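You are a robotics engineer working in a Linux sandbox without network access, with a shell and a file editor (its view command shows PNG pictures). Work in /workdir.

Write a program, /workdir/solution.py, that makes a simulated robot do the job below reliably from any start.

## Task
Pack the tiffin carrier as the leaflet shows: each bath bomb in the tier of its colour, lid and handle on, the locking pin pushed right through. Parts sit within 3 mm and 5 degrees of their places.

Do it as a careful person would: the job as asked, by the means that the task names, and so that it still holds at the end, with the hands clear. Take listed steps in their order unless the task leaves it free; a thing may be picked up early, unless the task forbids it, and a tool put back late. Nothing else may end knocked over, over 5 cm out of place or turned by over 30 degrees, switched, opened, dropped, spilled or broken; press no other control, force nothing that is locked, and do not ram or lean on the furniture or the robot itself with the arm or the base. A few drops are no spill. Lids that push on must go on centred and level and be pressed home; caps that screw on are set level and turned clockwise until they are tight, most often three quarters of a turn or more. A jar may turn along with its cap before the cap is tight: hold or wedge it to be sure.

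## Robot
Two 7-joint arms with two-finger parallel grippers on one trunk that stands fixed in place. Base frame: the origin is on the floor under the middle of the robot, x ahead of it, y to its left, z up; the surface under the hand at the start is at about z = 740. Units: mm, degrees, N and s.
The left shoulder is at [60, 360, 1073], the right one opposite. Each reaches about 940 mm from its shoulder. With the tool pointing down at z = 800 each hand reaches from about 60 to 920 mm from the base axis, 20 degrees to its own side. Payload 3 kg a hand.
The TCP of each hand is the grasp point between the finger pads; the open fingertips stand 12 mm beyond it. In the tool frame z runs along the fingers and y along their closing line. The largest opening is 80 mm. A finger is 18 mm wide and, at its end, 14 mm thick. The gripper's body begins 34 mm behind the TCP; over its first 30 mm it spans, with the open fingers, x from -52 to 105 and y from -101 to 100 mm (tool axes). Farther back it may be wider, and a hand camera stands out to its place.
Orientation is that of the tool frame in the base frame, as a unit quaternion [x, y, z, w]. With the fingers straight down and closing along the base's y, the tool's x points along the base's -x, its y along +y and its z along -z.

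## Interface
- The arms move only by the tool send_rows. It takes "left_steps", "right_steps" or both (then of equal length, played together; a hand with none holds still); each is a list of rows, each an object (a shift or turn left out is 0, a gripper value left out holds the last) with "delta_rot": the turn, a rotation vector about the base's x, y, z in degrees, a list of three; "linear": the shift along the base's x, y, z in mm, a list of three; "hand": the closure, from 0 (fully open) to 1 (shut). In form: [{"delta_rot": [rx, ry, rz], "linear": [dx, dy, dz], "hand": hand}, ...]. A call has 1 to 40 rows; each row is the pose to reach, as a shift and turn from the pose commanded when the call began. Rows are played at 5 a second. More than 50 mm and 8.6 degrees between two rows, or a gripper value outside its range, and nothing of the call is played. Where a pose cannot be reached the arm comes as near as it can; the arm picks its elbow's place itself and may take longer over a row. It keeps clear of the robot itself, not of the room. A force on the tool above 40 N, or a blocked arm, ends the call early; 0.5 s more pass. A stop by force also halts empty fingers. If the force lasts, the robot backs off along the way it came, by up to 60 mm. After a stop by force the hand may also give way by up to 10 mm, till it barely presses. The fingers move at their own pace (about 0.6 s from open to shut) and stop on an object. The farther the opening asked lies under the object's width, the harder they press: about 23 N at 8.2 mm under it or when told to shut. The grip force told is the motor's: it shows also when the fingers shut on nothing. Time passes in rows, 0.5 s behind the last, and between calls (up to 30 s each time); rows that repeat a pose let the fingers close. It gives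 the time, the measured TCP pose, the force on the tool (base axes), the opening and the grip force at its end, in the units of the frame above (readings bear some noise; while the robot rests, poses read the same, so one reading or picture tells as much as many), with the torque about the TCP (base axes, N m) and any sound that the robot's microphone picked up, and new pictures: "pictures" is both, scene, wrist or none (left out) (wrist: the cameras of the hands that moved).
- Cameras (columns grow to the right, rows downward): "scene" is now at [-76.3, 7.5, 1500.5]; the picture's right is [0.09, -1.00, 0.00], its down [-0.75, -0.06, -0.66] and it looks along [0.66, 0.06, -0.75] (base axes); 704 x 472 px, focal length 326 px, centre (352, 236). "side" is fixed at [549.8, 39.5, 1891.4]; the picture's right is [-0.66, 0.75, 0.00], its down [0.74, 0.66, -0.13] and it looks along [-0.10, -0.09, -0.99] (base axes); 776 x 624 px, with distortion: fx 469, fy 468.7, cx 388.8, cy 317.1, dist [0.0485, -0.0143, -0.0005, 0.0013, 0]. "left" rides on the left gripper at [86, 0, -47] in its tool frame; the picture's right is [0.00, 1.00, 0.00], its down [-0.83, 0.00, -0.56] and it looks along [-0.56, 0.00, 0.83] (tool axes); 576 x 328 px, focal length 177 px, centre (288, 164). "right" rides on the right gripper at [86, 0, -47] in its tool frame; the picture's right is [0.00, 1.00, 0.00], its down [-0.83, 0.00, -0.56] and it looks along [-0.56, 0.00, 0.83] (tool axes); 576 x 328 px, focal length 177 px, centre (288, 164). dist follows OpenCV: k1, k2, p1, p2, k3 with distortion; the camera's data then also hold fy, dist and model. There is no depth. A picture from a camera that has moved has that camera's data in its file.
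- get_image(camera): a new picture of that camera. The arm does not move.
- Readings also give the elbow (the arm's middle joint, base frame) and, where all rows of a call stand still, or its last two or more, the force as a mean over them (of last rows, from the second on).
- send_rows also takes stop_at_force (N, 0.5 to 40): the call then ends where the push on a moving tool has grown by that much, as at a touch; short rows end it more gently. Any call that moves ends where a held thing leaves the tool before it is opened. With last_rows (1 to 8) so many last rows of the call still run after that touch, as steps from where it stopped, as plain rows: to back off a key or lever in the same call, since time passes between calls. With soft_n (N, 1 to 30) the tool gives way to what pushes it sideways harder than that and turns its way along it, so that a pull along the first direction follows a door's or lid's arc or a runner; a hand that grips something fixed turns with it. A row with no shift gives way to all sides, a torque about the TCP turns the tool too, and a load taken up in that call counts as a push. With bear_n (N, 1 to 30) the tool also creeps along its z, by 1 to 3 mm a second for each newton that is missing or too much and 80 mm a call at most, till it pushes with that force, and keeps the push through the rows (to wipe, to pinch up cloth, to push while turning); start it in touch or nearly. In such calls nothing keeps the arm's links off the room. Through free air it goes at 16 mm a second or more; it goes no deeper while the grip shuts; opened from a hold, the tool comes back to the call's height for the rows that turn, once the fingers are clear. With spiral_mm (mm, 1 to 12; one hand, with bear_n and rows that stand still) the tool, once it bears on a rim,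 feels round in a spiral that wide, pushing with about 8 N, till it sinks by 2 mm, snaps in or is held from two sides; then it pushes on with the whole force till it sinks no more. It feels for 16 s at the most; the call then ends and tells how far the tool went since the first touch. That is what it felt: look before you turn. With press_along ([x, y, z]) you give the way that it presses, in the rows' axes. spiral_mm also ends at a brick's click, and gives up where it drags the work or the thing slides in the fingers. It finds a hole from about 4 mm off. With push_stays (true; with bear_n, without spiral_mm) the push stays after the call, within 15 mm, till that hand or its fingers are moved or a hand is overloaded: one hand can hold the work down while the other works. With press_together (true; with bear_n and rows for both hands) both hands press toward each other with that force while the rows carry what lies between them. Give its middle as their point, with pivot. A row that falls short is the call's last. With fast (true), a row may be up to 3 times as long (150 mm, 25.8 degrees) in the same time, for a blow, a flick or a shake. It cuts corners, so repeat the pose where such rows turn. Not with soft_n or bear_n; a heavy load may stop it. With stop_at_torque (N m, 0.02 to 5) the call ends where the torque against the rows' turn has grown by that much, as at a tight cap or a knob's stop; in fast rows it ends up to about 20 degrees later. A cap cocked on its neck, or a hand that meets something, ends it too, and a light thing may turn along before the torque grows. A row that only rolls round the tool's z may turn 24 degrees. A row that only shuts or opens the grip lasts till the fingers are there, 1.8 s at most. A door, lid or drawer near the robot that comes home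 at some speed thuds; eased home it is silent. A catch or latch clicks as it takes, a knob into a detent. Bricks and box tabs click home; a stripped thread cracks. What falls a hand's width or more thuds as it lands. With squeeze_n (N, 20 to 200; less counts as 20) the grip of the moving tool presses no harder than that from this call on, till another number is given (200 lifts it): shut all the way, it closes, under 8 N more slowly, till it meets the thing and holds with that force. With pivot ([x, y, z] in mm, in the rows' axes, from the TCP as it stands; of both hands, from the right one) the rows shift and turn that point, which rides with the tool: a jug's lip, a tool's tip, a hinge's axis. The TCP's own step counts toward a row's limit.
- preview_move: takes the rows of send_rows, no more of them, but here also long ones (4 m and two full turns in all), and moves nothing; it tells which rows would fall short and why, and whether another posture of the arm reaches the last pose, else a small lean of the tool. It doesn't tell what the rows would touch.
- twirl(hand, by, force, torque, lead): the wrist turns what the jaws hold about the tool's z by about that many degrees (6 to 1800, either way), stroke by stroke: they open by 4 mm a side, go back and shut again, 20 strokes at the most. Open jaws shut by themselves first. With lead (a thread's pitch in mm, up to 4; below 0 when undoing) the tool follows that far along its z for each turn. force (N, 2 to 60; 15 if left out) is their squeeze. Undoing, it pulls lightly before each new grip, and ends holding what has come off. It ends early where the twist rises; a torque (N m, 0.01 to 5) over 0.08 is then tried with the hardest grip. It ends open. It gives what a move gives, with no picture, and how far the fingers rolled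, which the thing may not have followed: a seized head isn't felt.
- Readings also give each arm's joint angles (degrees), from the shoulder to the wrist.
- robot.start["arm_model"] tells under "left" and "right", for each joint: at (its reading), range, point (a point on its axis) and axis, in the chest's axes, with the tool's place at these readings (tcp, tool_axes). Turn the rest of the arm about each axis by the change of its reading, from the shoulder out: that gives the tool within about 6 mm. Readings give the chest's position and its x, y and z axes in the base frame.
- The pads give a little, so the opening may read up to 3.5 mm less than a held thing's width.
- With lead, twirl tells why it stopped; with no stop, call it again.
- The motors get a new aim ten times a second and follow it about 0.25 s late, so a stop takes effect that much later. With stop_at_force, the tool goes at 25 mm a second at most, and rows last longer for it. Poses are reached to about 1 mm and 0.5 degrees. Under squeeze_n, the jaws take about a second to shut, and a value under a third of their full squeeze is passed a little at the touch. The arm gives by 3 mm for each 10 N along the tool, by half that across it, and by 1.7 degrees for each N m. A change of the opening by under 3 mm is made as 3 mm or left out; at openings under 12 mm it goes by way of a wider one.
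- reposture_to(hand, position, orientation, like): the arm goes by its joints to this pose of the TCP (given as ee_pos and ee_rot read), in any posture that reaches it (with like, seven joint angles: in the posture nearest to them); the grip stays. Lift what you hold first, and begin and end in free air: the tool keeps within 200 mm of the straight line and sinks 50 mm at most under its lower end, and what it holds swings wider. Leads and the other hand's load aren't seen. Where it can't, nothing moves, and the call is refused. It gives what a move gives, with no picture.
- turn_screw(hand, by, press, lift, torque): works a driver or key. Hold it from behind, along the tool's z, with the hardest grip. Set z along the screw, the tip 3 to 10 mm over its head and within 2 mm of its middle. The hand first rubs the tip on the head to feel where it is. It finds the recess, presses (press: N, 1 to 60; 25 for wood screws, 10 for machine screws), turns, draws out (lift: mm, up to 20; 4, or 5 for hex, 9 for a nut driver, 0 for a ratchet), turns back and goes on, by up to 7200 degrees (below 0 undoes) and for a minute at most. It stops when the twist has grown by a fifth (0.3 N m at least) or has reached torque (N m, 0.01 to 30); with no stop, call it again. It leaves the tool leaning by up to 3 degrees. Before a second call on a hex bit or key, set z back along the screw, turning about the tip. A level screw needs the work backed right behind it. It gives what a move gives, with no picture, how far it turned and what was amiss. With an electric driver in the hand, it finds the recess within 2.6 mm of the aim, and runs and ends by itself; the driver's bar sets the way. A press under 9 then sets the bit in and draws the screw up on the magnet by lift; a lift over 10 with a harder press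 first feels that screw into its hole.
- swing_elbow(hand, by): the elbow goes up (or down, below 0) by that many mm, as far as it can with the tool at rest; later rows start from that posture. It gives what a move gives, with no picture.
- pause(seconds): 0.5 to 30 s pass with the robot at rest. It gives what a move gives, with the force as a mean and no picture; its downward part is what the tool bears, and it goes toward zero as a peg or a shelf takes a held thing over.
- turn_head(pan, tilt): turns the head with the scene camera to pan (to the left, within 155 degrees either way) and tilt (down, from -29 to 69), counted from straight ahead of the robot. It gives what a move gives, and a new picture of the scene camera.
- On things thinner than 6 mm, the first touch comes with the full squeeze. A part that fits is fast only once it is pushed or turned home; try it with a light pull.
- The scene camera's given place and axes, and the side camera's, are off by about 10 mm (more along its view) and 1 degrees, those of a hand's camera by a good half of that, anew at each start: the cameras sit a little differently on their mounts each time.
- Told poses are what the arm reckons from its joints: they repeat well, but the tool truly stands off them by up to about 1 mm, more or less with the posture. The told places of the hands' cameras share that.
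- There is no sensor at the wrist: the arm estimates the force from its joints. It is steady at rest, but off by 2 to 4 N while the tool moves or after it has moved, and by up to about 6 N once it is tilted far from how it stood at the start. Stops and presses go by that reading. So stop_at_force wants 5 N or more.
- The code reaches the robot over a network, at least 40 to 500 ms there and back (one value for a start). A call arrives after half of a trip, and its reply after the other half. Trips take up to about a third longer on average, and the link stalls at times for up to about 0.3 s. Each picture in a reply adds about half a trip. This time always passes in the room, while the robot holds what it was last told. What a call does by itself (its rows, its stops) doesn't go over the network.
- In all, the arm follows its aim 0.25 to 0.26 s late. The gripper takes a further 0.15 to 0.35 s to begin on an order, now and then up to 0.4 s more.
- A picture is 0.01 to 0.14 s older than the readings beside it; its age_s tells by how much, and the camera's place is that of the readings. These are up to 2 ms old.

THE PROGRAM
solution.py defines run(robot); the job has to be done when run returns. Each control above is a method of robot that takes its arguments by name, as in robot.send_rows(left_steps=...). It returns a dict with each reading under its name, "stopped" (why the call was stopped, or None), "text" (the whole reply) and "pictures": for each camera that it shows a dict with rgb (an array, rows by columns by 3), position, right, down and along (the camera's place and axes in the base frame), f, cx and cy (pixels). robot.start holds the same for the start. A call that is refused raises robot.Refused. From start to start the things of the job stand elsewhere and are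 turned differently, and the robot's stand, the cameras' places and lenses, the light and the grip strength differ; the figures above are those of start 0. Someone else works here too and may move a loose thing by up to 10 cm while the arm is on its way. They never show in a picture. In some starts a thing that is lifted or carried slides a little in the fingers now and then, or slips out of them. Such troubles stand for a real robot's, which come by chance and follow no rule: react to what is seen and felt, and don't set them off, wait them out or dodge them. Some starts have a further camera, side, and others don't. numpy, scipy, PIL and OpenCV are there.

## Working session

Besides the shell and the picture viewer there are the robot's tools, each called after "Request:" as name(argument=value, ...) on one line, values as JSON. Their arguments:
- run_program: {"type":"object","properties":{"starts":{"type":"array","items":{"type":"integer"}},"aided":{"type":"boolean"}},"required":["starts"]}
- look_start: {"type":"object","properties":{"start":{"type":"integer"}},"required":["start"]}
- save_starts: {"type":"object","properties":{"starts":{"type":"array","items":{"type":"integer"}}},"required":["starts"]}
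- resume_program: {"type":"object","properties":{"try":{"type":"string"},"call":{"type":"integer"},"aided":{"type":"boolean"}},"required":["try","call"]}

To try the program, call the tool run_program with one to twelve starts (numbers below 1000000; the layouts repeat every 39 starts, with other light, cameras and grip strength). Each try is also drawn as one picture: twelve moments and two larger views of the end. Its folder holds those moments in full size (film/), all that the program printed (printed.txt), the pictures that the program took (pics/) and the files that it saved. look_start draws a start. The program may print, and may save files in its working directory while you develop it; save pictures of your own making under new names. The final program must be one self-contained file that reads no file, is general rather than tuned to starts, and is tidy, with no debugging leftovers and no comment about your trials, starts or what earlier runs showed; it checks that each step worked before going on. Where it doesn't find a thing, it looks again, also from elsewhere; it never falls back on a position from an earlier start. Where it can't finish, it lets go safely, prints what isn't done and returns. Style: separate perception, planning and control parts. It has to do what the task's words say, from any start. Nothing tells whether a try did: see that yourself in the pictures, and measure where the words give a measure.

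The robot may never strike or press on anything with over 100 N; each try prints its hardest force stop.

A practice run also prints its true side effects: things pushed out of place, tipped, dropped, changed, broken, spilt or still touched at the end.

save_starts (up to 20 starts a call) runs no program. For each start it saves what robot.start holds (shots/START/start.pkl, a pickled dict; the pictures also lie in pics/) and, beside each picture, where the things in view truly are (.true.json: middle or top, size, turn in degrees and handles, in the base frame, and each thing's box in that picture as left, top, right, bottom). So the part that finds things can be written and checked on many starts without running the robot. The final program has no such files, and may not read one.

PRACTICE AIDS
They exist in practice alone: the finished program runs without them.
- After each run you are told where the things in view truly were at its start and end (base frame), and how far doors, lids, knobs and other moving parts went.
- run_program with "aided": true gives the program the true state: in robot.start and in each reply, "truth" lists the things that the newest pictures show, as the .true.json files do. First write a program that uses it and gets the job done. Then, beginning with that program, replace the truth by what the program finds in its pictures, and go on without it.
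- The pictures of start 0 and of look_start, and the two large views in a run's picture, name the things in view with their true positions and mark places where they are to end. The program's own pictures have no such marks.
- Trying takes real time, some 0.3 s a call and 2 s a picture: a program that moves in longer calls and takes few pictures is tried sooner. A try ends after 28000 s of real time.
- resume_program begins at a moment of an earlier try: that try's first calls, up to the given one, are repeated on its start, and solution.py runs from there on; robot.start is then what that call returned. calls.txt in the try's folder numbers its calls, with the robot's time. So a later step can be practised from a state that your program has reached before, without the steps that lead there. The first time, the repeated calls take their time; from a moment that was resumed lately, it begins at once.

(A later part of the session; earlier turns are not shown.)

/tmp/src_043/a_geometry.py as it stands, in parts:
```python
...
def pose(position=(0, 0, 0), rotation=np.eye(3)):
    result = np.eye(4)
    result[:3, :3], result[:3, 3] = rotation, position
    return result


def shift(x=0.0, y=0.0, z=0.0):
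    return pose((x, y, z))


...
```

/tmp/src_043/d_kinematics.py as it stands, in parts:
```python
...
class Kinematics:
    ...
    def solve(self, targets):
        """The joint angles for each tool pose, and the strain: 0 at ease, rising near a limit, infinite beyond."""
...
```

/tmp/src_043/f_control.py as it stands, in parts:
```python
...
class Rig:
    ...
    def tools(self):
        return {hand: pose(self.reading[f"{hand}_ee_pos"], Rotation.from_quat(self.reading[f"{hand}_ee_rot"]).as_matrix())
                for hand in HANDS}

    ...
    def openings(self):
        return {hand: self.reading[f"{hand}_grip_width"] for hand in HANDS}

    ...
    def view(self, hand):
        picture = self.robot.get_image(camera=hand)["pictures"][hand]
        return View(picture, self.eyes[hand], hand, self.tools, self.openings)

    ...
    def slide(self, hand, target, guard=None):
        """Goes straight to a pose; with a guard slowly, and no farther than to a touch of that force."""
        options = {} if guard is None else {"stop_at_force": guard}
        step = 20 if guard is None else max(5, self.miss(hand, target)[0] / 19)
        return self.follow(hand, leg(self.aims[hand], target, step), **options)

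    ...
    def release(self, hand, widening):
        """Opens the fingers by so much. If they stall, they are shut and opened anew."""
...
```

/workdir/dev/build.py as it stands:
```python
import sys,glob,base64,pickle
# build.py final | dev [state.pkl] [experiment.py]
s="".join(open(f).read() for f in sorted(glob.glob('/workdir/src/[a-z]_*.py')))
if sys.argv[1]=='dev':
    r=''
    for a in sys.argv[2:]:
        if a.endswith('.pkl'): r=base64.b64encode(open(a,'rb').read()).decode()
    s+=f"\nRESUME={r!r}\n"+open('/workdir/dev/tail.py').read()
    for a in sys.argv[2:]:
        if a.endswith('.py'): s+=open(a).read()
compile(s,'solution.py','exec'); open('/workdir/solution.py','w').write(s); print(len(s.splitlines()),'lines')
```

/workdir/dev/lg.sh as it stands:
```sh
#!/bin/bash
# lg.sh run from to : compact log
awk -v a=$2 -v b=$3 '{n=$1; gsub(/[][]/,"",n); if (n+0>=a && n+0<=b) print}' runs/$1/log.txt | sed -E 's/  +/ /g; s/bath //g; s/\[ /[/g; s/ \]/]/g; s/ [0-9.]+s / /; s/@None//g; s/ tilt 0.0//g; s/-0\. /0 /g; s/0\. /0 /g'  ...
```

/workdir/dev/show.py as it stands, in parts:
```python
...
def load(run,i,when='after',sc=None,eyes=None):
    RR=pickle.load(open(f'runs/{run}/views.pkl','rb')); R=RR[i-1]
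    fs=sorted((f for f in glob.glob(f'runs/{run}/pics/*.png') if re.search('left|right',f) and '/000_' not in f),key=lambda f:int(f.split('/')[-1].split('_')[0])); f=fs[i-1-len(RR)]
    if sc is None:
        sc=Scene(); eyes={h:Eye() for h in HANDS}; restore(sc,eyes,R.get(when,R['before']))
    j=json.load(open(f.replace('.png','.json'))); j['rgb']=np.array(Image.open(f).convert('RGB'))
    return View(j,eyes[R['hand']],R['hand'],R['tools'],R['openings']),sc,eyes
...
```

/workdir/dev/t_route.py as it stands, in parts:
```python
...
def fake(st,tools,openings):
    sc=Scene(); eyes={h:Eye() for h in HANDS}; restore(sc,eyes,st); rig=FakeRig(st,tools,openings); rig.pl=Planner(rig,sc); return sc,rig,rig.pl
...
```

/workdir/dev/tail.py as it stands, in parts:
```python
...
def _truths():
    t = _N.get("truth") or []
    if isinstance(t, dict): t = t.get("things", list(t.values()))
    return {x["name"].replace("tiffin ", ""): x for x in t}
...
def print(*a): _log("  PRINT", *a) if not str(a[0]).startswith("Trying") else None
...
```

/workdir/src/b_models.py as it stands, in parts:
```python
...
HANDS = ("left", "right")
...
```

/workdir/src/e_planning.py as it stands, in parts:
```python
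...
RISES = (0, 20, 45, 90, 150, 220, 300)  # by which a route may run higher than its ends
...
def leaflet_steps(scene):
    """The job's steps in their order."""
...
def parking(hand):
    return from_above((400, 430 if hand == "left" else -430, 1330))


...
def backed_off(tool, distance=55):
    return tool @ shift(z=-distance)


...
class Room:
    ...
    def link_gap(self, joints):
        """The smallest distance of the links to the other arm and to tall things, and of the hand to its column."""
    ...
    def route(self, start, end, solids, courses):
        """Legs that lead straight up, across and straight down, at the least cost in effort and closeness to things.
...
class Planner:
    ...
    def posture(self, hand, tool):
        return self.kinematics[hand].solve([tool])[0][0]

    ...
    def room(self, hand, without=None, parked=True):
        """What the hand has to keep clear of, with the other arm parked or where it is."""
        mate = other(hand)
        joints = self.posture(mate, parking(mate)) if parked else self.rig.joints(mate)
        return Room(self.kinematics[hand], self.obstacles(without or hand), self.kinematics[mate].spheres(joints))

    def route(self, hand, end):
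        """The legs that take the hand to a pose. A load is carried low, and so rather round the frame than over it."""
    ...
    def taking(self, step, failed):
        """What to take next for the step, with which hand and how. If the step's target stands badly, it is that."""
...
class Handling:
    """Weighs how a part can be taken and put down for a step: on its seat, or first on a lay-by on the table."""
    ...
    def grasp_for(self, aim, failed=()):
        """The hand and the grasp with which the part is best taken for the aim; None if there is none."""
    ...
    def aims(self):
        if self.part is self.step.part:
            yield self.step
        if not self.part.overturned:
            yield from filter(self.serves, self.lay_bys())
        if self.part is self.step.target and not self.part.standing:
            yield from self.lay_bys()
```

```bash
cd /workdir; dev/lg.sh 047_start129 145 176 'slide True\|cpu' 170 | head -70
```

```text
[145] pic [43, 44] yellow tier [344.2 54.2 740.] yaw 134.4 sup 0.85/241 ERR [0.2 -0.8 -0.] 0.4
[147] grip left 0 -> 3.1 34.1
[149] pic [45] yellow tier@left slip [-0.1 -0.5 1.1 0.4 -0.4 -1.1] sup 0.81/114 ERR [0 -0.3 -0.6] 0.7 T1
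[149] ADVANCE yellow tier left []
[149] route left [314. 24. 818.] [314. 24. 863.] [556. -51. 1006.] [556. -51. 986.] [2, 21, 1] 3s
[153] go left [556. -51. 986.] [0.5 0.2] [50 22 -11 102 5 57 43] dq 11.0
[153] align [0 0 201.7]
[154] pic [46] frame [550.5 -10.3 740.] yaw -172.7 sup 0.79/109 ERR [0.5 -0.3 -0.1] 0.3
[154] pic [46] yellow tier@left slip [-1.1 0 1.2 1.2 0 -0.4] sup 0.84/111 ERR [0.9 -0.2 -0.8] 0.4 T1
[156] pic [47] frame [550.4 -10.6 740.] yaw -173.2 sup 0.77/115 ERR [0.4 -0.6 -0.1] -0.2
[156] pic [47] yellow tier@left slip [-0.6 0 1.4 1.3 0.1 -0.5] sup 0.84/111 ERR [0.3 0 -0.7] -0.0
[156] left [0.1 -0.6 0.4 0 0 -0.2]
[157] align [0 0 170.2]
[158] pic [48] frame [550.7 -10.5 740.] yaw -173.2 sup 0.76/114 ERR [0.7 -0.5 -0.1] -0.2
[158] pic [48] yellow tier@left slip [-1. -0.2 1.2 1.3 0.1 -0.5] sup 0.86/102 ERR [0.9 0.2 -0.8] 0.1 T1
[158] left [-0.1 0.3 0 0.1 0 -0.3]
[160] pic [49] yellow tier@left slip [-1.2 0.2 1.2 1.4 0.1 -0.7] sup 0.82/102 ERR [0.7 0.3 -0.2] 0.2 T1
[160] at [-0.2 0.2 154.8] ERR [0.5 -0.6 -0.1] -0.4
[162] pic [50] yellow tier@left slip [-0.4 -0.3 2.1 0.6 -0.1 -0.1] sup 0.73/87 ERR [0.6 -0.7 -0.8] -0.3
[162] at [-0.1 1.1 39.2] ERR [0.3 0.7 -0.1] 0.9
[163] grip left 12.1 -> 12.1 0.1
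[165] track [51] yellow tier@frame [-0.3 0.1 40.6] yaw -0.7 tilt 0.4 sup 0.85/90 ERR [0.3 -1. 0.6] 0.3
[166] in_tier 52 yellow tier True [-1. -0.5] ERR [-0.1 -0.2 -1.]
[166] ADVANCE pink bomb None []
[167] grip left 62 -> 62.4 0.1
[167] NOROUTE left [304. -305. 816.] [361.2 75.7] [50 31 -11 105 6 46 42] dq 42.0
[167] route left [555. -54. 879.] [555. -54. 899.] [400 430 1330.] [1, 20] 0s
[171] elbow left 20 [24.2 4.7] [12 -34 -15 112 -8 102 -2]
[171] go left [400 430 1330.] [0.2 0.1] [12 -34 -15 112 -8 102 -2] dq 24.0
[171] NOROUTE left [304. -305. 816.] [902.5 69.8] [12 -34 -15 112 -8 102 -2] dq 81.0
[171] TROUBLE there is no free way to the pink bomb
[171] ADVANCE pink bomb None []
[172] grip left 62 -> 62.4 0.1
[172] NOROUTE left [304. -305. 816.] [902.7 170.2] [12 -35 -15 112 -8 102 -2] dq 118.0
[172] NOROUTE left [304. -305. 816.] [902.7 170.2] [12 -35 -15 112 -8 102 -2] dq 118.0
[172] TROUBLE there is no free way to the pink bomb
[172] ADVANCE pink bomb None []
[173] grip left 62 -> 62.4 0.1
[173] NOROUTE left [304. -305. 816.] [902.7 109.8] [12 -35 -15 112 -8 102 -2] dq 81.0
[173] NOROUTE left [304. -305. 816.] [902.7 109.8] [12 -35 -15 112 -8 102 -2] dq 81.0
[173] TROUBLE there is no free way to the pink bomb
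[173] ADVANCE pink bomb None []
[174] grip left 62 -> 62.4 0.0
[174] NOROUTE left [304. -305. 816.] [902.7 129.8] [12 -35 -15 112 -8 102 -2] dq 81.0
[174] NOROUTE left [304. -305. 816.] [902.7 129.8] [12 -35 -15 112 -8 102 -2] dq 81.0
[174] TROUBLE there is no free way to the pink bomb
[174] ADVANCE pink bomb None []
[175] grip left 62 -> 62.4 0.0
[175] NOROUTE left [304. -305. 816.] [902.7 89.8] [12 -35 -15 112 -8 102 -2] dq 81.0
[175] NOROUTE left [304. -305. 816.] [902.7 89.8] [12 -35 -15 112 -8 102 -2] dq 81.0
[175] TROUBLE there is no free way to the pink bomb
[175] ADVANCE pink bomb None []
[176] grip left 62 -> 62.4 0.1
[176] NOROUTE left [304. -305. 816.] [902.7 130.2] [12 -35 -15 112 -8 102 -2] dq 158.0
[176] NOROUTE left [304. -305. 816.] [902.7 130.2] [12 -35 -15 112 -8 102 -2] dq 158.0
[176] TROUBLE there is no free way to the pink bomb
[176] ADVANCE pink bomb None []
```

```bash
cd /workdir; grep -n "pink" runs/047_start138/log.txt | sed -E 's/  +/ /g' | cut -c1-200 | tail -40; cat dev/t_bomb.py
```

```text
53: pink tier@None [654.3 97.2 740. ] yaw 16.1 tilt 0.0 
57: pink bath bomb@None [ 390.8 -135. 740. ] yaw 93.4 tilt 0.0 
191:[170] ADVANCE pink bath bomb None []
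197:[178] pic [55] pink tier@None [654.8 96.8 740. ] yaw 16.4 tilt 0.0 sup 0.77/132 ERR [-0.2 -0.2 -0. ] -0.6
199:[180] pic [55, 56] pink tier@None [655. 96.8 740. ] yaw 16.4 tilt 0.0 sup 0.79/267 ERR [-0. -0.2 -0. ] -0.6
202:[184] pic [57] pink tier@left slip [ 0.2 -0.2 0.4 -0.8 -0.1 0.1] sup 0.76/139 ERR [-0.3 -0.5 -0.5] -0.4 T1
204:[184] ADVANCE pink bath bomb None []
208:[189] pic [58] pink tier@left slip [-0.2 -0.6 0.7 -1.1 -0.5 -0.1] sup 0.69/140 ERR [-0.6 -0.4 -0.8] 0.2 T1
211:[191] pic [59] pink tier@left slip [-0.1 -0.3 0.1 -0.9 -0.3 0.2] sup 0.64/138 ERR [-0.8 0.3 -0. ] -0.1
213:[194] pic [60] pink tier@None [360.2 20.4 740. ] yaw -0.3 tilt 0.0 sup 0.71/131 ERR [-0.8 0.4 0. ] -0.3
215:[194] ADVANCE pink bath bomb None []
220:[200] pic [61] pink bath bomb@None [ 391.1 -135.4 740. ] yaw 93.3 tilt 0.0 sup 0.84/65 ERR [-0.9 0.6 -0.8]
222:[202] pic [61, 62] pink bath bomb@None [ 391.1 -135.4 740. ] yaw 93.3 tilt 0.0 sup 0.85/139 ERR [-0.9 0.6 -0.8]
225:[206] pic [63] pink bath bomb@left slip [0.2 0.3 0.6 0. 0.8 0.1] sup 0.71/63 ERR [-0.9 0.2 -0.8]
227:[206] ADVANCE pink bath bomb left []
231:[211] pic [64] pink tier@None [359.8 20.3 740. ] yaw -0.2 tilt 0.0 sup 0.80/120 ERR [-1.2 0.3 0. ] -0.2
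237:[218] in_tier 66 pink tier True [-1. 0.] ERR [-1.2 -0.3 -0.8]
239:[218] ADVANCE pink tier None []
243:[222] pic [67] pink tier@None [360.2 20.6 740. ] yaw -0.4 tilt 0.0 sup 0.72/132 ERR [-0.8 -0.4 0. ] -0.4
244:[222] in_tier 67 pink tier True [-1. 0.] ERR [-0.8 -0.4 -0.8]
246:[224] pic [67, 68] pink tier@None [360.3 20.3 740. ] yaw -0.4 tilt 0.0 sup 0.72/269 ERR [-0.7 -0.7 0. ] -0.4
249:[228] pic [69] pink tier@left slip [ 0.5 -0.3 1.1 -0.9 -0.2 -0.5] sup 0.67/139 ERR [-0.5 -0.4 -0. ] 0.2 T1
251:[228] ADVANCE pink tier left []
256:[233] pic [70] pink tier@left slip [ 0.8 -0.2 1.1 -0.9 0.2 -0.3] sup 0.80/140 ERR [-0.1 0.3 -0.6] -0.1
259:[235] pic [71] pink tier@left slip [ 0.9 -0.1 1.3 -0.9 0.3 -0.3] sup 0.76/141 ERR [-0.2 -0.2 -0.7] -0.7
262:[237] pic [72] pink tier@left slip [ 0.8 0. 0.9 -1. 0.1 -0.2] sup 0.79/140 ERR [-0.5 0.2 -0.4] -0.1
267:[239] pic [73] pink tier@left slip [ 0.8 0. 0.9 -1. 0.1 -0.2] sup 0.78/126 ERR [-0.9 -0.2 -0.5] -0.2
270:[241] pic [74] pink tier@left slip [ 0.6 -0.2 1.9 -0.7 -0. -0.7] sup 0.79/116 ERR [-1. -0.7 -0.6] -0.6
273:[243] pic [75] pink tier@left slip [-0.3 -0.6 2.1 -0.8 0.9 -0. ] sup 0.67/62 ERR [-1.2 -0.8 -1.5] -0.4
276:[246] track [76] pink tier@frame [ 0.2 0.1 74.4] yaw 179.6 tilt 0.4 sup 0.72/90 ERR [-0.8 -0.1 0.4] -0.2
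277:[247] in_tier 77 pink tier True [-1. -4.] ERR [-1.1 0.7 -1. ]
281:[251] in_tier 78 pink tier True [-1. -2.5] ERR [-3. 0.7 -1. ]
import sys,glob,pickle,re,numpy as np
np.set_printoptions(precision=1,suppress=True,linewidth=200)
allf=[]
for r in sys.argv[1:]:
  for d in sorted(glob.glob(f'runs/{r}_*')):
    try: V=pickle.load(open(d+'/views.pkl','rb'))
    except Exception: continue
    out=[]
    for c in ('green','yellow','pink','blue'):
        tab,frm,bel_t,bel_f=[],[],None,None
        for v in V:
            T=v['truth']; b,t=T.get(c+' bath bomb'),T.get(c+' tier'); st=v.get('after',v['before'])['things']
            if st[c+' bath bomb'][0]!=c+' tier': 
                if not frm: tab=[]
                continue
            if b and t:
                e=np.subtract(b['centre'],t['centre'])[:2]
                a=np.radians(t['yaw']); e=np.array([[np.cos(a),np.sin(a)],[-np.sin(a),np.cos(a)]])@e
                if st[c+' tier'][0]=='None': tab.append(e); bel_t=np.hypot(*st[c+' bath bomb'][1][:2,3])
                elif st[c+' tier'][0]=='frame': frm.append(e); bel_f=np.hypot(*st[c+' bath bomb'][1][:2,3])
        if tab and frm:
            f=np.linalg.norm(np.mean(frm,0)); allf.append((np.linalg.norm(np.mean(tab,0)),bel_t,f,bel_f)); out.append('%.1f(%.1f)>%.1f(%.1f)'%allf[-1]+('!' if f>2.4 else ' '))
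    print(d[5:].ljust(14),*out)
A=np.array(allf); print(len(A),'mean',A.mean(0),'true final >2.5:',(A[:,2]>2.5).mean().round(2),'>3:',(A[:,2]>3).mean().round(2))
```

```bash
cd /workdir; cat dev/t_route.py; cat dev/common.py | head -50; ls runs/047_start129/*.pkl | tail -5; grep -n "go right" runs/047_start129/log.txt | tail -2
```

```text
exec(open('/workdir/dev/show.py').read().split("if __name__")[0])
class FakeRig:
    def __init__(s,st,tools,openings):
        s.tools,s.openings,s.arm_model=tools,openings,st['model']; s.reading={'chest position':st['chest'][0],'chest axes':st['chest'][1]}
    def joints(s,h): return s.pl.posture(h,s.tools[h])
def fake(st,tools,openings):
    sc=Scene(); eyes={h:Eye() for h in HANDS}; restore(sc,eyes,st); rig=FakeRig(st,tools,openings); rig.pl=Planner(rig,sc); return sc,rig,rig.pl
if 't_route' in sys.argv[0]:
    st=pickle.load(open('runs/018_start0/state149.pkl','rb'))
    v=pickle.load(open('runs/018_start0/views.pkl','rb'))[35]; w=pickle.load(open('runs/020_start0/views.pkl','rb'))
    sc,rig,pl=fake(st,v['tools'],dict(left=62.4,right=80))
    for end in (w[0]['tools']['left'],):
        legs=pl.route('left',end)
        for l in legs: print(len(l),l[0][:3,3],l[-1][:3,3])
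        r=pl.room('left')
        for l in legs: print([round(r.gap(hand_solids(62),[p]),1) for p in l])
    print(r.gap(hand_solids(62),[v['tools']['left']]))
import sys,glob,json,pickle,time,os,re
os.environ.setdefault('OMP_NUM_THREADS','1'); os.environ.setdefault('OPENBLAS_NUM_THREADS','1')
for f in sorted(glob.glob('/workdir/src/[a-f]_*.py')): exec(compile(open(f).read(),f,'exec'))
from PIL import Image, ImageDraw
cv2.setNumThreads(1)
np.set_printoptions(suppress=True,linewidth=200,precision=2)
MOUNT0=pose((85.8,0,-47.7),np.array([[0,1,0],[-0.8263,0,-0.5632],[-0.5632,0,0.8263]]).T)
def LV(f,eyes,opening=80):
    j=json.load(open(f.replace('.png','.json'))); j['rgb']=np.array(Image.open(f).convert('RGB')); h='left' if 'left' in f else 'right'
    v=View(j,eyes[h],h,{},{h:opening}); v.tools[h]=v.told@inv(MOUNT0); v.name=f; return v
def truth(s):
    T={}
    for f in glob.glob(f'/workdir/shots/{s%39}/pics/*.true.json'):
        for t in json.load(open(f))['things']: T[t['name'].replace('tiffin ','')]=t
    return T
def summary(thing,placed):
    c=carry(placed,(thing.corners.min(0)+thing.corners.max(0))/2); return c,bearing(placed[:,0]),angle_between(placed[:3,2],Z)
def overlay(v,scene,things,sc=3,pad=12,gain=1.4,full=False):
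    cs=[Contour(v,t,scene.known()) for t in things if t.known]; cs=[c for c in cs if len(c)]
    im=cv2.resize(np.clip(v.rgb*gain,0,255).astype(np.uint8),None,fx=sc,fy=sc,interpolation=cv2.INTER_CUBIC); A=[]
    for c in cs:
        px=v.project(carry(v.place(c.thing),c.local)); o,w=c.measure(2); A.append(px)
        for p,oo,ww in zip(px,o,w): cv2.circle(im,tuple(((p+.5)*sc-.5).round().astype(int)),1 if sc>1.6 else 0,(0,255,255) if ww>.25 and abs(oo)<1.3 else (255,0,0),-1)
    if A and not full:
        A=np.vstack(A); a=np.maximum((A.min(0)-pad)*sc,0).astype(int); b=((A.max(0)+pad)*sc).astype(int); im=im[a[1]:b[1],a[0]:b[0]]
    return Image.fromarray(im).rotate(180)
def sheet(ims,cols,out='/workdir/dev/m0.png'):
    rows=[ims[i:i+cols] for i in range(0,len(ims),cols)]
    W=Image.new('RGB',(max(sum(i.width+4 for i in r) for r in rows),sum(max(i.height for i in r)+4 for r in rows))); y=0
    for r in rows:
        x=0
        for i in r: W.paste(i,(x,y)); x+=i.width+4
        y+=max(i.height for i in r)+4
    W.save(out)
runs/047_start129/state67.pkl
runs/047_start129/state77.pkl
runs/047_start129/state89.pkl
runs/047_start129/state99.pkl
runs/047_start129/views.pkl
39:[49]   go right [ 300. -144.  817.] 0.1s [0.3 0.4] [-12   2  52 169  -7  10 -24] dq 54.0
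41:[55]   go right [ 400. -430. 1330.] 0.1s [0.5 0.3] [-36 -34  15 112   9 102 -22] dq 24.0
```

```bash
cd /workdir; sed -n 262,284p runs/047_start138/log.txt | sed -E 's/  +/ /g' | cut -c1-200; python dev/show.py 047_start138 "76:pink bath bomb,pink tier" "77:pink bath bomb,pink tier" "78:pink bath bomb,pink tier" sc=2 cols=2 box=130,0,450,230
```

```text
[237] pic [72] pink tier@left slip [ 0.8 0. 0.9 -1. 0.1 -0.2] sup 0.79/140 ERR [-0.5 0.2 -0.4] -0.1
[237] left [-0.3 0.3 0.1 0.3 0.2 0.1]
[238] slide True miss [0.2 0.5 0.5 0.3 0.2 0.1] F [-2.1 1.3 -1.9]
[238] align [ 0. 0. 170.2]
[239] pic [73] frame@None [511.8 99.5 740. ] yaw -96.9 tilt 0.0 sup 0.63/110 ERR [-1.2 0.5 -0.1] -0.9
[239] pic [73] pink tier@left slip [ 0.8 0. 0.9 -1. 0.1 -0.2] sup 0.78/126 ERR [-0.9 -0.2 -0.5] -0.2
[239] left [0.6 0.8 0.7 0.3 0.2 0.3]
[240] slide True miss [-0.2 0.3 -1.1 0.4 0.2 0. ] F [-0.3 -0.5 -0.5]
[241] pic [74] pink tier@left slip [ 0.6 -0.2 1.9 -0.7 -0. -0.7] sup 0.79/116 ERR [-1. -0.7 -0.6] -0.6
[241] at [ 1. -0.8 155.4] ERR [-1.1 0.1 -0.1] 0.5
[242] slide True miss [-0.3 0.5 -0.9 0.3 0.3 0.1] F [0.3 0.5 1.5]
[243] pic [75] pink tier@left slip [-0.3 -0.6 2.1 -0.8 0.9 -0. ] sup 0.67/62 ERR [-1.2 -0.8 -1.5] -0.4
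[243] at [ 0.9 -0.6 72.5] ERR [-0.4 0.1 -0.1] -0.9
[244] grip left 12.0 -> 12.0 0.0
[246] track [76] pink tier@frame [ 0.2 0.1 74.4] yaw 179.6 tilt 0.4 sup 0.72/90 ERR [-0.8 -0.1 0.4] -0.2
[247] in_tier 77 pink tier True [-1. -4.] ERR [-1.1 0.7 -1. ]
[247] route left [554. 93. 912.] [554. 93. 932.] [560. 101. 922.] [560. 101. 902.] [1, 13, 1] 0s
[250] go left [560. 101. 902.] 0.3s [0.7 0.2] [ 20 27 5 105 10 71 -158] dq 2.0
[251] pic [77, 78] frame@None [511.6 98.9 740. ] yaw -96.5 tilt 0.0 sup 0.72/616 ERR [-0.4 -0.1 -0.1] 0.5
[251] in_tier 78 pink tier True [-1. -2.5] ERR [-3. 0.7 -1. ]
[251] cpu 11s True ERR [-1.4 -0.1 -0.2] 0.5
[251] ADVANCE blue bath bomb None []
[252] grip right 62 -> 61.6 0.0
```

View /workdir/dev/m0.png

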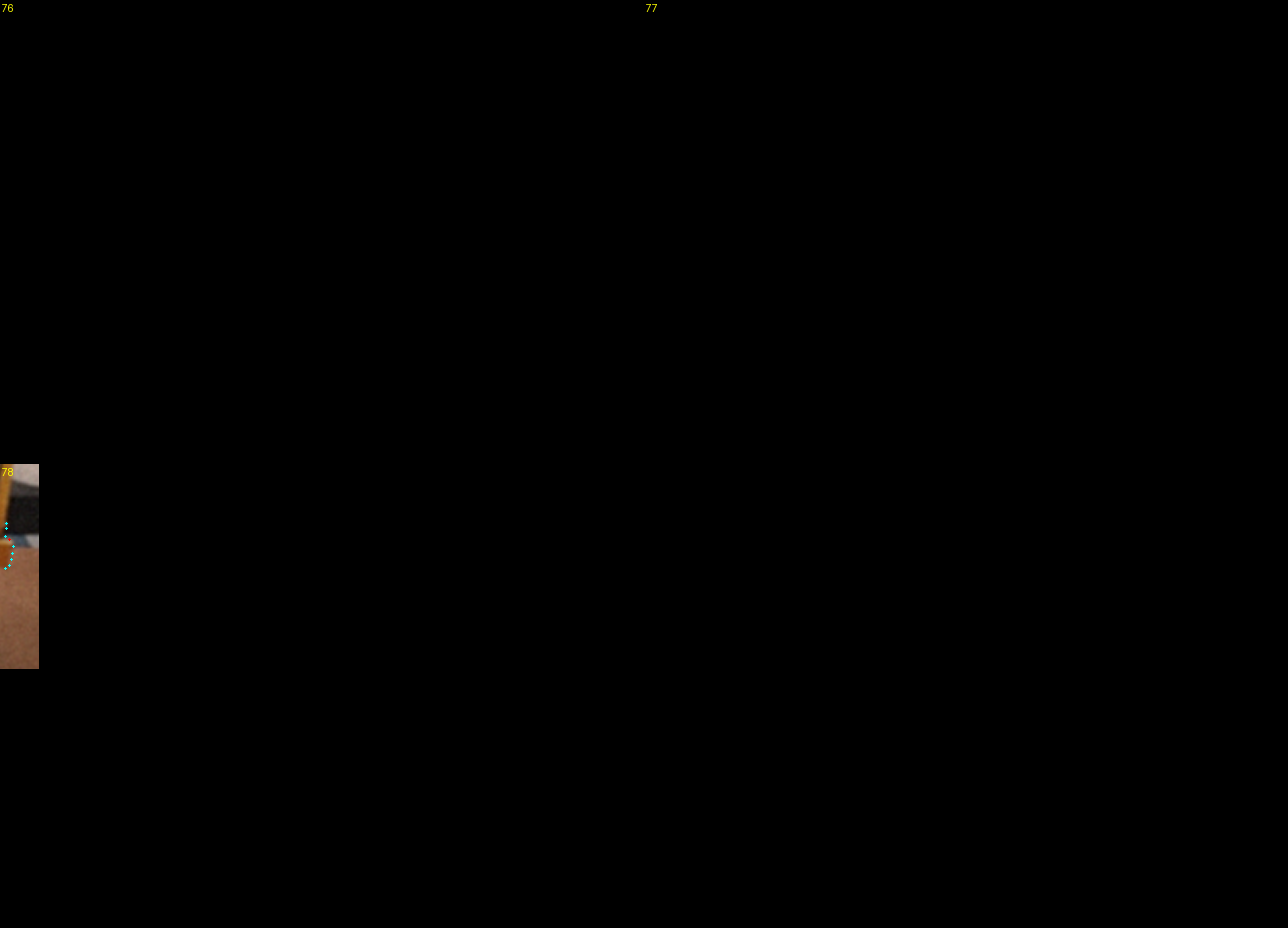

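```bash
cd /workdir; cat dev/show.py; python - <<'E'
import pickle,numpy as np
V=pickle.load(open('runs/047_start138/views.pkl','rb'))
for v in V[64:82]:
    T=v['truth']; print(v['index'],v['calls'],[ (T[n]['centre'],T[n]['yaw']) for n in ('pink bath bomb','pink tier') if n in T])
E
```

```text
# show.py run index[:thing,thing] ... [opts sc=2 cols=3 when=after full=1 raw=1]
exec(open('/workdir/dev/common.py').read())
def restore(sc,eyes,st):
    by={t.name:t for t in sc.things}; by.update({'None':None,'left':'left','right':'right'})
    for n,(par,po) in st['things'].items(): by[n].parent,by[n].pose,by[n].gripped=by[par],po,po
    for h,(c,hu) in st['eyes'].items(): eyes[h].correction,eyes[h].table_hues=c,hu
    return by
def load(run,i,when='after',sc=None,eyes=None):
    RR=pickle.load(open(f'runs/{run}/views.pkl','rb')); R=RR[i-1]
    fs=sorted((f for f in glob.glob(f'runs/{run}/pics/*.png') if re.search('left|right',f) and '/000_' not in f),key=lambda f:int(f.split('/')[-1].split('_')[0])); f=fs[i-1-len(RR)]
    if sc is None:
        sc=Scene(); eyes={h:Eye() for h in HANDS}; restore(sc,eyes,R.get(when,R['before']))
    j=json.load(open(f.replace('.png','.json'))); j['rgb']=np.array(Image.open(f).convert('RGB'))
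    return View(j,eyes[R['hand']],R['hand'],R['tools'],R['openings']),sc,eyes
def named(sc,n): return [t for t in sc.things if all(w in t.name for w in n.split('_'))][0]
if __name__=='__main__' and 'show' in sys.argv[0]:
    o=dict(a.split('=') for a in sys.argv[2:] if '=' in a); ims=[]
    for a in sys.argv[2:]:
        if '=' in a: continue
        i,*n=a.split(':'); v,sc,_=load(sys.argv[1],int(i),o.get('when','after'))
        th=[named(sc,x) for x in n[0].split(',')] if n else sc.known()
        if 'raw' in o: th=[]
        im=overlay(v,sc,th,sc=float(o.get('sc',2)),full=not n or 'full' in o,gain=float(o.get('gain',1.3)))
        if 'box' in o: im=im.crop([float(x)*float(o.get('sc',2)) for x in o['box'].split(',')])
        ImageDraw.Draw(im).text((2,2),i,fill=(255,255,0)); ims.append(im)
    sheet(ims,int(o.get('cols',3)))
65 213 [([360.0, 21.0, 765.0], 138.0), ([361.0, 20.0, 759.0], 180.0)]
66 218 [([360.0, 21.0, 758.0], 138.0), ([361.0, 21.0, 759.0], 180.0)]
67 222 [([360.0, 21.0, 758.0], 138.0), ([361.0, 21.0, 759.0], 180.0)]
68 224 [([360.0, 21.0, 758.0], 138.0), ([361.0, 21.0, 759.0], 180.0)]
69 228 [([360.0, 21.0, 792.0], 139.0), ([361.0, 21.0, 793.0], -180.0)]
70 233 [([511.0, 98.0, 961.0], -138.0), ([511.0, 98.0, 962.0], -97.0)]
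71 235 [([512.0, 99.0, 960.0], -137.0), ([512.0, 100.0, 961.0], -95.0)]
72 237 [([512.0, 99.0, 960.0], -138.0), ([512.0, 99.0, 961.0], -97.0)]
73 239 [([511.0, 98.0, 928.0], -138.0), ([512.0, 99.0, 929.0], -97.0)]
74 241 [([511.0, 98.0, 914.0], -138.0), ([512.0, 99.0, 915.0], -96.0)]
75 243 [([512.0, 98.0, 832.0], -138.0), ([512.0, 99.0, 833.0], -97.0)]
76 246 [([517.0, 97.0, 832.0], -139.0), ([513.0, 99.0, 833.0], -97.0)]
77 247 [([517.0, 97.0, 832.0], -139.0), ([513.0, 99.0, 833.0], -97.0)]
78 251 [([517.0, 97.0, 832.0], -139.0), ([513.0, 99.0, 833.0], -97.0)]
79 259 [([517.0, 97.0, 832.0], -139.0), ([513.0, 99.0, 833.0], -97.0)]
80 261 [([517.0, 97.0, 832.0], -139.0), ([513.0, 99.0, 833.0], -97.0)]
81 265 [([517.0, 97.0, 832.0], -139.0), ([513.0, 99.0, 833.0], -97.0)]
82 268 [([517.0, 97.0, 832.0], -139.0), ([513.0, 99.0, 833.0], -97.0)]
```

```bash
cd /workdir; cat > dev/t_clear.py <<'E'
import sys,glob,pickle,numpy as np
np.set_printoptions(precision=1,suppress=True,linewidth=200)
rows=[]
for r in sys.argv[1:]:
  for d in sorted(glob.glob(f'runs/{r}_*')):
    try: V=pickle.load(open(d+'/views.pkl','rb'))
    except Exception: continue
    for a,b in zip(V,V[1:]):
        for c in ('green','yellow','pink','blue'):
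            sa,sb=a['before']['things'],b['before']['things']
            h=sa[c+' tier'][0]
            if h in('left','right') and sb[c+' tier'][0] in('frame','None') and sa[c+' bath bomb'][0]==c+' tier':
                try: t0,b0,t1,b1=[np.array(v['truth'][c+n]['centre']) for v in (a,b) for n in(' tier',' bath bomb')]
                except KeyError: continue
                tip=a['tools'][h][2,3]-12
                rows.append((tip-(b1[2]+11),t0[2]-t1[2],np.linalg.norm((b1-b0)[:2]),np.linalg.norm((b1-t1)[:2]),d[5:],c,sb[c+' tier'][0]))
rows.sort()
for r in rows[:25]: print('%.1f %.1f %.1f %.1f'%r[:4],*r[4:])
A=np.array([r[:4] for r in rows]); print(len(A),np.percentile(A[:,0],[5,25,50,75,95]),np.percentile(A[:,1],[5,25,50,75,95]))
print('moved',[('%.1f %.1f %.1f %.1f'%r[:4],r[4]) for r in rows if r[2]>1.6])
E
python dev/t_clear.py 037 042 043 047; python dev/t_bomb.py 043 047
```

```text
1.5 0.0 0.0 1.4 047_start143 blue frame
1.6 0.0 0.0 2.2 037_start73 pink frame
1.7 0.0 0.0 0.0 047_start148 pink frame
1.8 0.0 0.0 2.0 047_start140 yellow frame
1.8 0.0 0.0 2.2 037_start75 pink frame
1.9 0.0 0.0 0.0 042_start94 pink frame
1.9 0.0 0.0 0.0 043_start84 blue frame
1.9 0.0 0.0 1.0 037_start54 blue frame
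2.0 0.0 0.0 0.0 042_start94 blue frame
2.0 0.0 0.0 1.0 037_start50 blue frame
2.0 0.0 0.0 1.0 043_start79 pink frame
2.0 0.0 0.0 1.0 047_start129 green frame
2.0 0.0 0.0 1.4 043_start83 green frame
2.0 0.0 1.0 0.0 047_start140 pink frame
2.0 0.0 1.0 0.0 047_start146 pink frame
2.1 0.0 0.0 0.0 037_start73 green frame
2.1 0.0 0.0 0.0 047_start140 green frame
2.1 0.0 0.0 1.0 042_start104 pink frame
2.1 0.0 0.0 1.0 042_start116 green frame
2.1 0.0 0.0 1.0 042_start97 pink frame
2.1 0.0 0.0 1.0 043_start85 blue frame
2.2 0.0 0.0 0.0 043_start83 pink frame
2.2 0.0 0.0 1.0 042_start102 pink frame
2.2 0.0 0.0 1.0 047_start127 pink frame
2.2 0.0 0.0 1.4 043_start79 blue frame
170 [2.  2.4 2.8 3.2 5.5] [0.  0.  0.  0.  1.5]
moved [('2.9 0.0 5.1 4.5', '047_start138'), ('3.2 0.0 3.2 3.2', '043_start82'), ('3.4 0.0 3.2 2.0', '043_start80'), ('37.0 35.0 104.7 13.3', '047_start143'), ('45.1 35.0 155.7 5.4', '043_start104'), ('125.2 102.0 11.2 10.8', '042_start97')]
043_start104   1.4(1.1)>1.6(2.1)  1.0(1.1)>0.0(1.1)  4.7(1.1)>5.4(1.1)!
043_start115   0.0(0.0)>1.0(0.0)  0.0(0.0)>1.0(1.4)  1.4(1.8)>1.0(1.6)  0.0(1.0)>0.2(1.1) 
043_start78    1.4(1.1)>1.0(0.7)  1.0(0.7)>0.4(0.5)  1.4(0.5)>0.0(0.5)  1.4(1.4)>2.3(2.5) 
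043_start79    0.0(0.5)>0.0(1.4)  0.8(1.8)>1.4(0.5)  1.4(1.8)>1.6(1.6)  2.0(1.5)>1.0(1.1) 
043_start80    1.0(0.7)>1.0(0.5)  1.4(1.1)>0.9(2.2)  0.0(0.0)>0.7(1.1)  1.0(0.7)>2.8(2.5)!
043_start81    0.0(0.7)>0.1(0.7)  1.0(0.7)>1.0(1.0)  2.2(2.0)>2.2(2.1)  1.0(0.5)>0.0(1.4) 
043_start82    0.0(0.0)>0.0(1.1)  1.0(0.5)>3.2(2.5)! 0.0(0.5)>0.0(0.0)  1.0(1.0)>1.0(0.5) 
043_start83    2.2(1.8)>1.4(1.8)  2.0(1.5)>2.2(2.5)  1.4(1.0)>0.1(0.7)  1.0(1.1)>1.1(1.6) 
043_start84    0.0(0.5)>1.1(0.7)  1.0(1.6)>0.9(1.4)  0.0(1.1)>1.0(1.6)  1.0(1.1)>0.8(0.0) 
043_start85    1.0(1.0)>1.3(2.7)  2.0(2.2)>2.3(1.8)  1.0(0.5)>0.9(1.5)  0.0(0.7)>1.3(1.1) 
047_start126   1.0(0.7)>0.4(0.7)  1.0(0.5)>1.0(1.6)  1.0(0.5)>0.9(0.5)  0.0(0.5)>1.0(1.1) 
047_start127   1.0(1.1)>1.3(1.4)  0.0(0.5)>1.0(0.5)  0.0(0.0)>1.0(0.5)  0.0(0.5)>1.0(1.1) 
047_start129   1.0(1.1)>1.0(0.5)  1.4(0.5)>1.0(1.1) 
047_start131   0.0(1.0)>1.4(1.0)  1.0(0.7)>1.4(1.1)  2.2(2.2)>2.0(1.8)  1.0(1.1)>0.3(0.5) 
047_start138   1.0(0.5)>0.0(1.0)  1.0(0.7)>1.8(1.8)  1.0(1.0)>4.1(2.7)! 1.4(1.0)>1.1(0.5) 
047_start140   0.0(0.5)>0.5(0.7)  1.0(0.7)>1.4(2.0)  0.0(0.5)>0.8(0.5)  1.0(0.7)>1.0(1.0) 
047_start143   0.0(0.0)>0.1(0.5)  5.1(0.0)>0.4(0.7)  1.0(1.1)>1.0(1.5)  0.0(0.7)>1.4(1.1) 
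047_start144   0.0(0.0)>0.4(1.0)  1.4(1.1)>1.4(1.1)  1.0(0.5)>1.0(1.6)  0.0(0.0)>1.4(1.0) 
047_start146   1.0(0.7)>0.9(0.7)  0.0(0.5)>0.0(1.0)  0.0(0.5)>0.7(0.5)  0.0(0.0)>1.4(0.7) 
047_start148   0.0(0.7)>0.8(0.7)  0.0(0.5)>0.2(1.1)  1.0(1.0)>0.0(0.7)  1.4(0.7)>1.0(1.1) 
77 mean [0.9 0.8 1.1 1.2] true final >2.5: 0.05 >3: 0.04
```

```bash
cd /workdir; cat > dev/t_r3.py <<'E'
exec(open('/workdir/dev/t_route.py').read())
st=pickle.load(open('runs/047_start129/state171.pkl','rb'))
sc,rig,pl=fake(st,{h:parking(h) for h in HANDS},dict(left=62.4,right=80))
steps=leaflet_steps(sc); step=steps[4]
part,hand,g=pl.taking(step,[]); print(part,hand)
end=backed_off(part.pose@g.tool); print(end, pl.posture(hand,end))
for J in (None,np.array([-36,-34,15,112,9,102,-22.])):
    if J is not None: rig.joints=lambda h: J if h=='right' else pl.posture(h,rig.tools[h])
    print(pl.route(hand,end) is not None)
    r=pl.room(hand,parked=False)
    for rise in RISES:
        p=shift(z=rise)@end; j,s=r.kinematics.solve([p]); print(rise,j.round(),s,r.link_gap(j))
H=Handling(pl,step,part)
for h in HANDS:
    H2=Handling(pl,step,part); H2.rooms={k:H.rooms[h] for k in HANDS}; print(h,H2.grasp_for(step) is not None)
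E
python dev/t_r3.py; dev/lg.sh 047_start131 385 420 'slide True\|cpu\|route' 170
```

```text
pink bath bomb left
[[   0.98    0.18   -0.    303.85]
 [   0.18   -0.98   -0.   -305.47]
 [  -0.      0.     -1.    816.  ]
 [   0.      0.      0.      1.  ]] [ 69.87  46.68   0.    87.18   0.    46.13 -99.9 ]
True
0 [[  70.   47.    0.   87.    0.   46. -100.]] [0.] 6.073758578958888
20 [[  70.   45.    0.   88.    0.   48. -100.]] [0.] 0.4685982950856271
45 [[  70.   42.    0.   88.    0.   50. -100.]] [0.] -2.6810441537898555
90 [[  70.   38.    0.   87.    0.   54. -100.]] [0.] 3.018737301660366
150 [[  70.   34.    0.   85.    0.   61. -100.]] [0.] 30.069858008341924
220 [[  70.   31.    0.   80.    0.   69. -100.]] [0.] 50.10191952191988
300 [[  70.   30.    0.   70.    0.   80. -100.]] [0.] 11.2131459351466
False
0 [[  70.   47.    0.   87.    0.   46. -100.]] [0.] -9.09571596303249
20 [[  70.   45.    0.   88.    0.   48. -100.]] [0.] -15.386655720969799
45 [[  70.   42.    0.   88.    0.   50. -100.]] [0.] -18.95134969869777
90 [[  70.   38.    0.   87.    0.   54. -100.]] [0.] -12.515868325505124
150 [[  70.   34.    0.   85.    0.   61. -100.]] [0.] 17.248694992801376
220 [[  70.   31.    0.   80.    0.   69. -100.]] [0.] 49.150112232359476
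300 [[  70.   30.    0.   70.    0.   80. -100.]] [0.] 13.383683798236689
left True
right False
[389] go right [561. -314. 803.] [0.5 0.2] [11 28 -16 127 65 55 32] dq 29.0
[390] pic [117] locking pin [560.1 -261.7 761.6] yaw 91.4 tilt 0.5 sup 0.95/111 ERR [-0.1 2.2 -1.] -0.6
[392] pic [117, 118] locking pin [560.2 -261.7 761.6] yaw 91.4 tilt 0.5 sup 0.97/243 ERR [0 2.2 -1.] -0.6
[394] STOPPED send_rows stopped in row 1 (right hand): the force on the tool passed its limit at 40 N (the reading
[394] grip right 0 -> 13.7 35.9
[395] LOSE locking pin {'name': 'locking pin', 'centre': [560.0, -213.0, 763.0], 'size': [139.0, 14.0, 14.0], 'yaw': -89.0, 'tilt': 0, 'foot_top_z': [755.0, 770.0]}
[395] TROUBLE the locking pin has left the fingers
[395] ADVANCE locking pin None [locking pin]
[398] go right [512. -262. 892.] [0.3 0.3] [30 4 -18 145 2 32 11] dq 18.0
[402] go right [569. -309. 892.] [0.8 0.2] [16 10 -10 135 3 34 -96] dq 10.0
[403] FIND [119, 120] locking pin 0.9562043795620438 ERR [-0.8 0.6 -0.9] -0.0
[403] ADVANCE locking pin None []
[404] grip right 26 -> 26.2 0.1
[407] go right [561. -313. 804.] [0.6 0.1] [18 28 -22 127 68 56 31] dq 35.0
[408] pic [121] locking pin [560.3 -261.2 762.1] yaw 91.1 sup 0.89/111 ERR [-0.6 1.7 -0.9] 0.1
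[410] pic [121, 122] locking pin [560.3 -261.4 762.1] yaw 91.0 sup 0.94/242 ERR [-0.6 1.5 -0.9] 0.0
[412] grip right 0 -> 13.7 36.3
[414] pic [123] locking pin@right slip [-0.1 -0.2 -0.6 -0.4 0 0.3] sup 0.92/138 ERR [0 2.3 0.3] -0.4 T1
[414] ADVANCE locking pin right []
[416] go right [553. -212. 916.] [0.7 0.2] [24 22 -20 115 40 79 54] dq 25.0
[418] elbow left 24 [16.2 4.5] [28 -26 22 148 -6 36 37]
[419] go left [368. -69. 1041.] [0.6 0.3] [17 -12 38 142 -24 24 57] dq 34.0
[420] align [190.3 0 176.2]
```

```bash
cd /workdir; cat >> dev/t_clear.py <<'E'
for d,c in (('047_start138','pink'),('043_start82','yellow'),('043_start80','blue')):
    V=pickle.load(open(f'runs/{d}/views.pkl','rb'))
    for k,(a,b) in enumerate(zip(V,V[1:])):
        h=a['before']['things'][c+' tier'][0]
        if h in('left','right') and b['before']['things'][c+' tier'][0]=='frame':
            for v in V[k-1:k+3]:
                T=v['truth']; print(d,v['index'],v['calls'],v['tools'][h][:3,3],v['tools'][h][:3,2]*57,[(T[n]['centre'],T[n]['yaw'],T[n]['tilt']) for n in (c+' bath bomb',c+' tier','frame') if n in T])
E
python dev/t_clear.py 047 | tail -12; dev/lg.sh 047_start131 390 395 'cpu\|route' 250; grep -n "^39[2-5]\|^ *39[2-5]" runs/047_start131/calls.txt | cut -c1-300; python dev/show.py 047_start131 118:pin,rest 122:pin,rest sc=2.5 cols=2
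```

```text
047_start138 74 241 [553.2  93.1 940.5] [ -0.8  -0.4 -57. ] [([511.0, 98.0, 914.0], -138.0, 0), ([512.0, 99.0, 915.0], -96.0, 0), ([513.0, 99.0, 834.0], -96.0, 0)]
047_start138 75 243 [553.3  92.9 857.9] [ -0.8  -0.4 -57. ] [([512.0, 98.0, 832.0], -138.0, 0), ([512.0, 99.0, 833.0], -97.0, 0), ([512.0, 99.0, 834.0], -97.0, 0)]
047_start138 76 246 [553.5  92.8 912.5] [ -0.8  -0.3 -57. ] [([517.0, 97.0, 832.0], -139.0, 0), ([513.0, 99.0, 833.0], -97.0, 0), ([512.0, 99.0, 834.0], -97.0, 0)]
047_start138 77 247 [553.5  92.8 912.5] [ -0.8  -0.3 -57. ] [([517.0, 97.0, 832.0], -139.0, 0), ([513.0, 99.0, 833.0], -97.0, 0), ([512.0, 99.0, 834.0], -97.0, 0)]
043_start82 49 170 [362.2  57.4 940.2] [  1.1   0.  -57. ] [([404.0, 66.0, 914.0], 97.0, 0), ([404.0, 65.0, 915.0], -82.0, 0), ([404.0, 64.0, 834.0], -83.0, 0)]
043_start82 50 172 [362.5  57.6 824.2] [  1.    0.1 -57. ] [([404.0, 66.0, 798.0], 97.0, 0), ([404.0, 65.0, 799.0], -82.0, 0), ([404.0, 64.0, 834.0], -83.0, 0)]
043_start82 51 175 [361.1  57.3 878.2] [  1.    0.1 -57. ] [([401.0, 65.0, 798.0], 96.0, 0), ([404.0, 64.0, 799.0], -83.0, 0), ([404.0, 64.0, 834.0], -83.0, 0)]
043_start82 52 176 [361.1  57.3 878.2] [  1.    0.1 -57. ] [([401.0, 65.0, 798.0], 96.0, 0), ([404.0, 64.0, 799.0], -83.0, 0), ([404.0, 64.0, 834.0], -83.0, 0)]
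043_start80 90 305 [500.3  49.5 939.5] [ -1.6   0.2 -57. ] [([458.0, 55.0, 913.0], -74.0, 0), ([458.0, 54.0, 914.0], -97.0, 0), ([458.0, 55.0, 834.0], 83.0, 0)]
043_start80 91 307 [500.4  49.8 892.4] [ -1.6   0.4 -57. ] [([458.0, 55.0, 866.0], -74.0, 0), ([458.0, 55.0, 867.0], -97.0, 0), ([458.0, 55.0, 834.0], 83.0, 0)]
043_start80 92 310 [501.3  49.3 946.8] [ -1.6   0.2 -57. ] [([461.0, 54.0, 866.0], -74.0, 0), ([459.0, 54.0, 867.0], -97.0, 0), ([458.0, 55.0, 834.0], 83.0, 0)]
043_start80 93 311 [501.3  49.3 946.8] [ -1.6   0.2 -57. ] [([461.0, 54.0, 866.0], -74.0, 0), ([459.0, 54.0, 867.0], -97.0, 0), ([458.0, 55.0, 834.0], 83.0, 0)]
[390] pic [117] locking pin [560.1 -261.7 761.6] yaw 91.4 tilt 0.5 sup 0.95/111 ERR [-0.1 2.2 -1.] -0.6
[391] slide True miss [-0.4 0.6 -0.1 0.1 -0.2 -0.] F [0.1 -1.2 2.6]
[392] pic [117, 118] locking pin [560.2 -261.7 761.6] yaw 91.4 tilt 0.5 sup 0.97/243 ERR [0 2.2 -1.] -0.6
[393] slide True miss [-0.4 0.1 0.2 0.1 -0.2 0.4] F [0.6 -2. 3.1]
[394] STOPPED send_rows stopped in row 1 (right hand): the force on the tool passed its limit at 40 N (the reading
[394] grip right 0 -> 13.7 35.9
[395] LOSE locking pin {'name': 'locking pin', 'centre': [560.0, -213.0, 763.0], 'size': [139.0, 14.0, 14.0], 'yaw': -89.0, 'tilt': 0, 'foot_top_z': [755.0, 770.0]}
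[395] TROUBLE the locking pin has left the fingers
[395] ADVANCE locking pin None [locking pin]
392:392 788.8 s get_image
393:393 791.3 s send_rows
394:394 792.5 s send_rows
395:395 793.9 s send_rows
```

View /workdir/dev/m0.png

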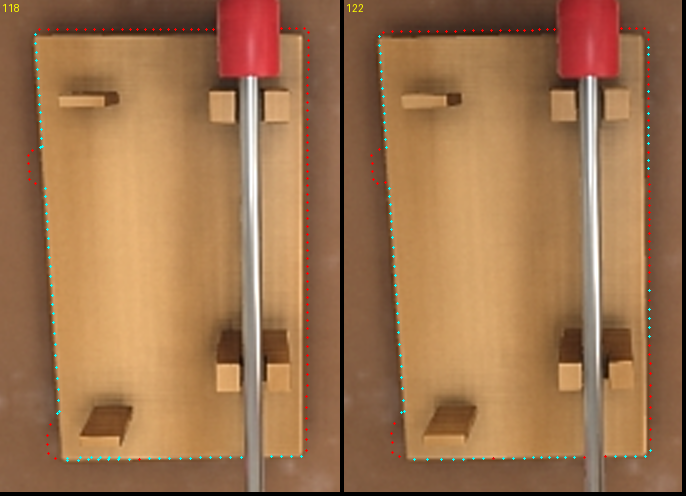

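```bash
cd /workdir; cat > dev/x5.py <<'E'

def experiment(p):
    rig, hand = p.rig, "left"
    def tell(what):
        rig.view(hand); T = _truths()
        _print(what, rig.tools[hand][:3, 3], rig.openings[hand], rig.reading[hand + "_contact_force"], [(T[n]["centre"], T[n]["tilt"]) for n in ("pink bath bomb", "pink tier") if n in T])
    tell("start")
    rig.release(hand, 9); tell("opened")
    tool = rig.aims[hand]
    rig.slide(hand, backed_off(tool, 10)); tell("10")
    rig.slide(hand, backed_off(tool)); tell("55")
    for x in p.scene.things:
        if x.parent in HANDS: x.parent = None
    p.finish = lambda: None
E
python dev/build.py dev runs/047_start138/state228.pkl dev/x5.py; sed -n 240,247p runs/047_start138/calls.txt
```

```text
2088 lines
240 423.0 s send_rows
241 423.3 s get_image
242 428.2 s send_rows
243 428.2 s get_image
244 431.4 s send_rows
245 432.8 s send_rows
246 432.9 s get_image
247 434.2 s get_image
```

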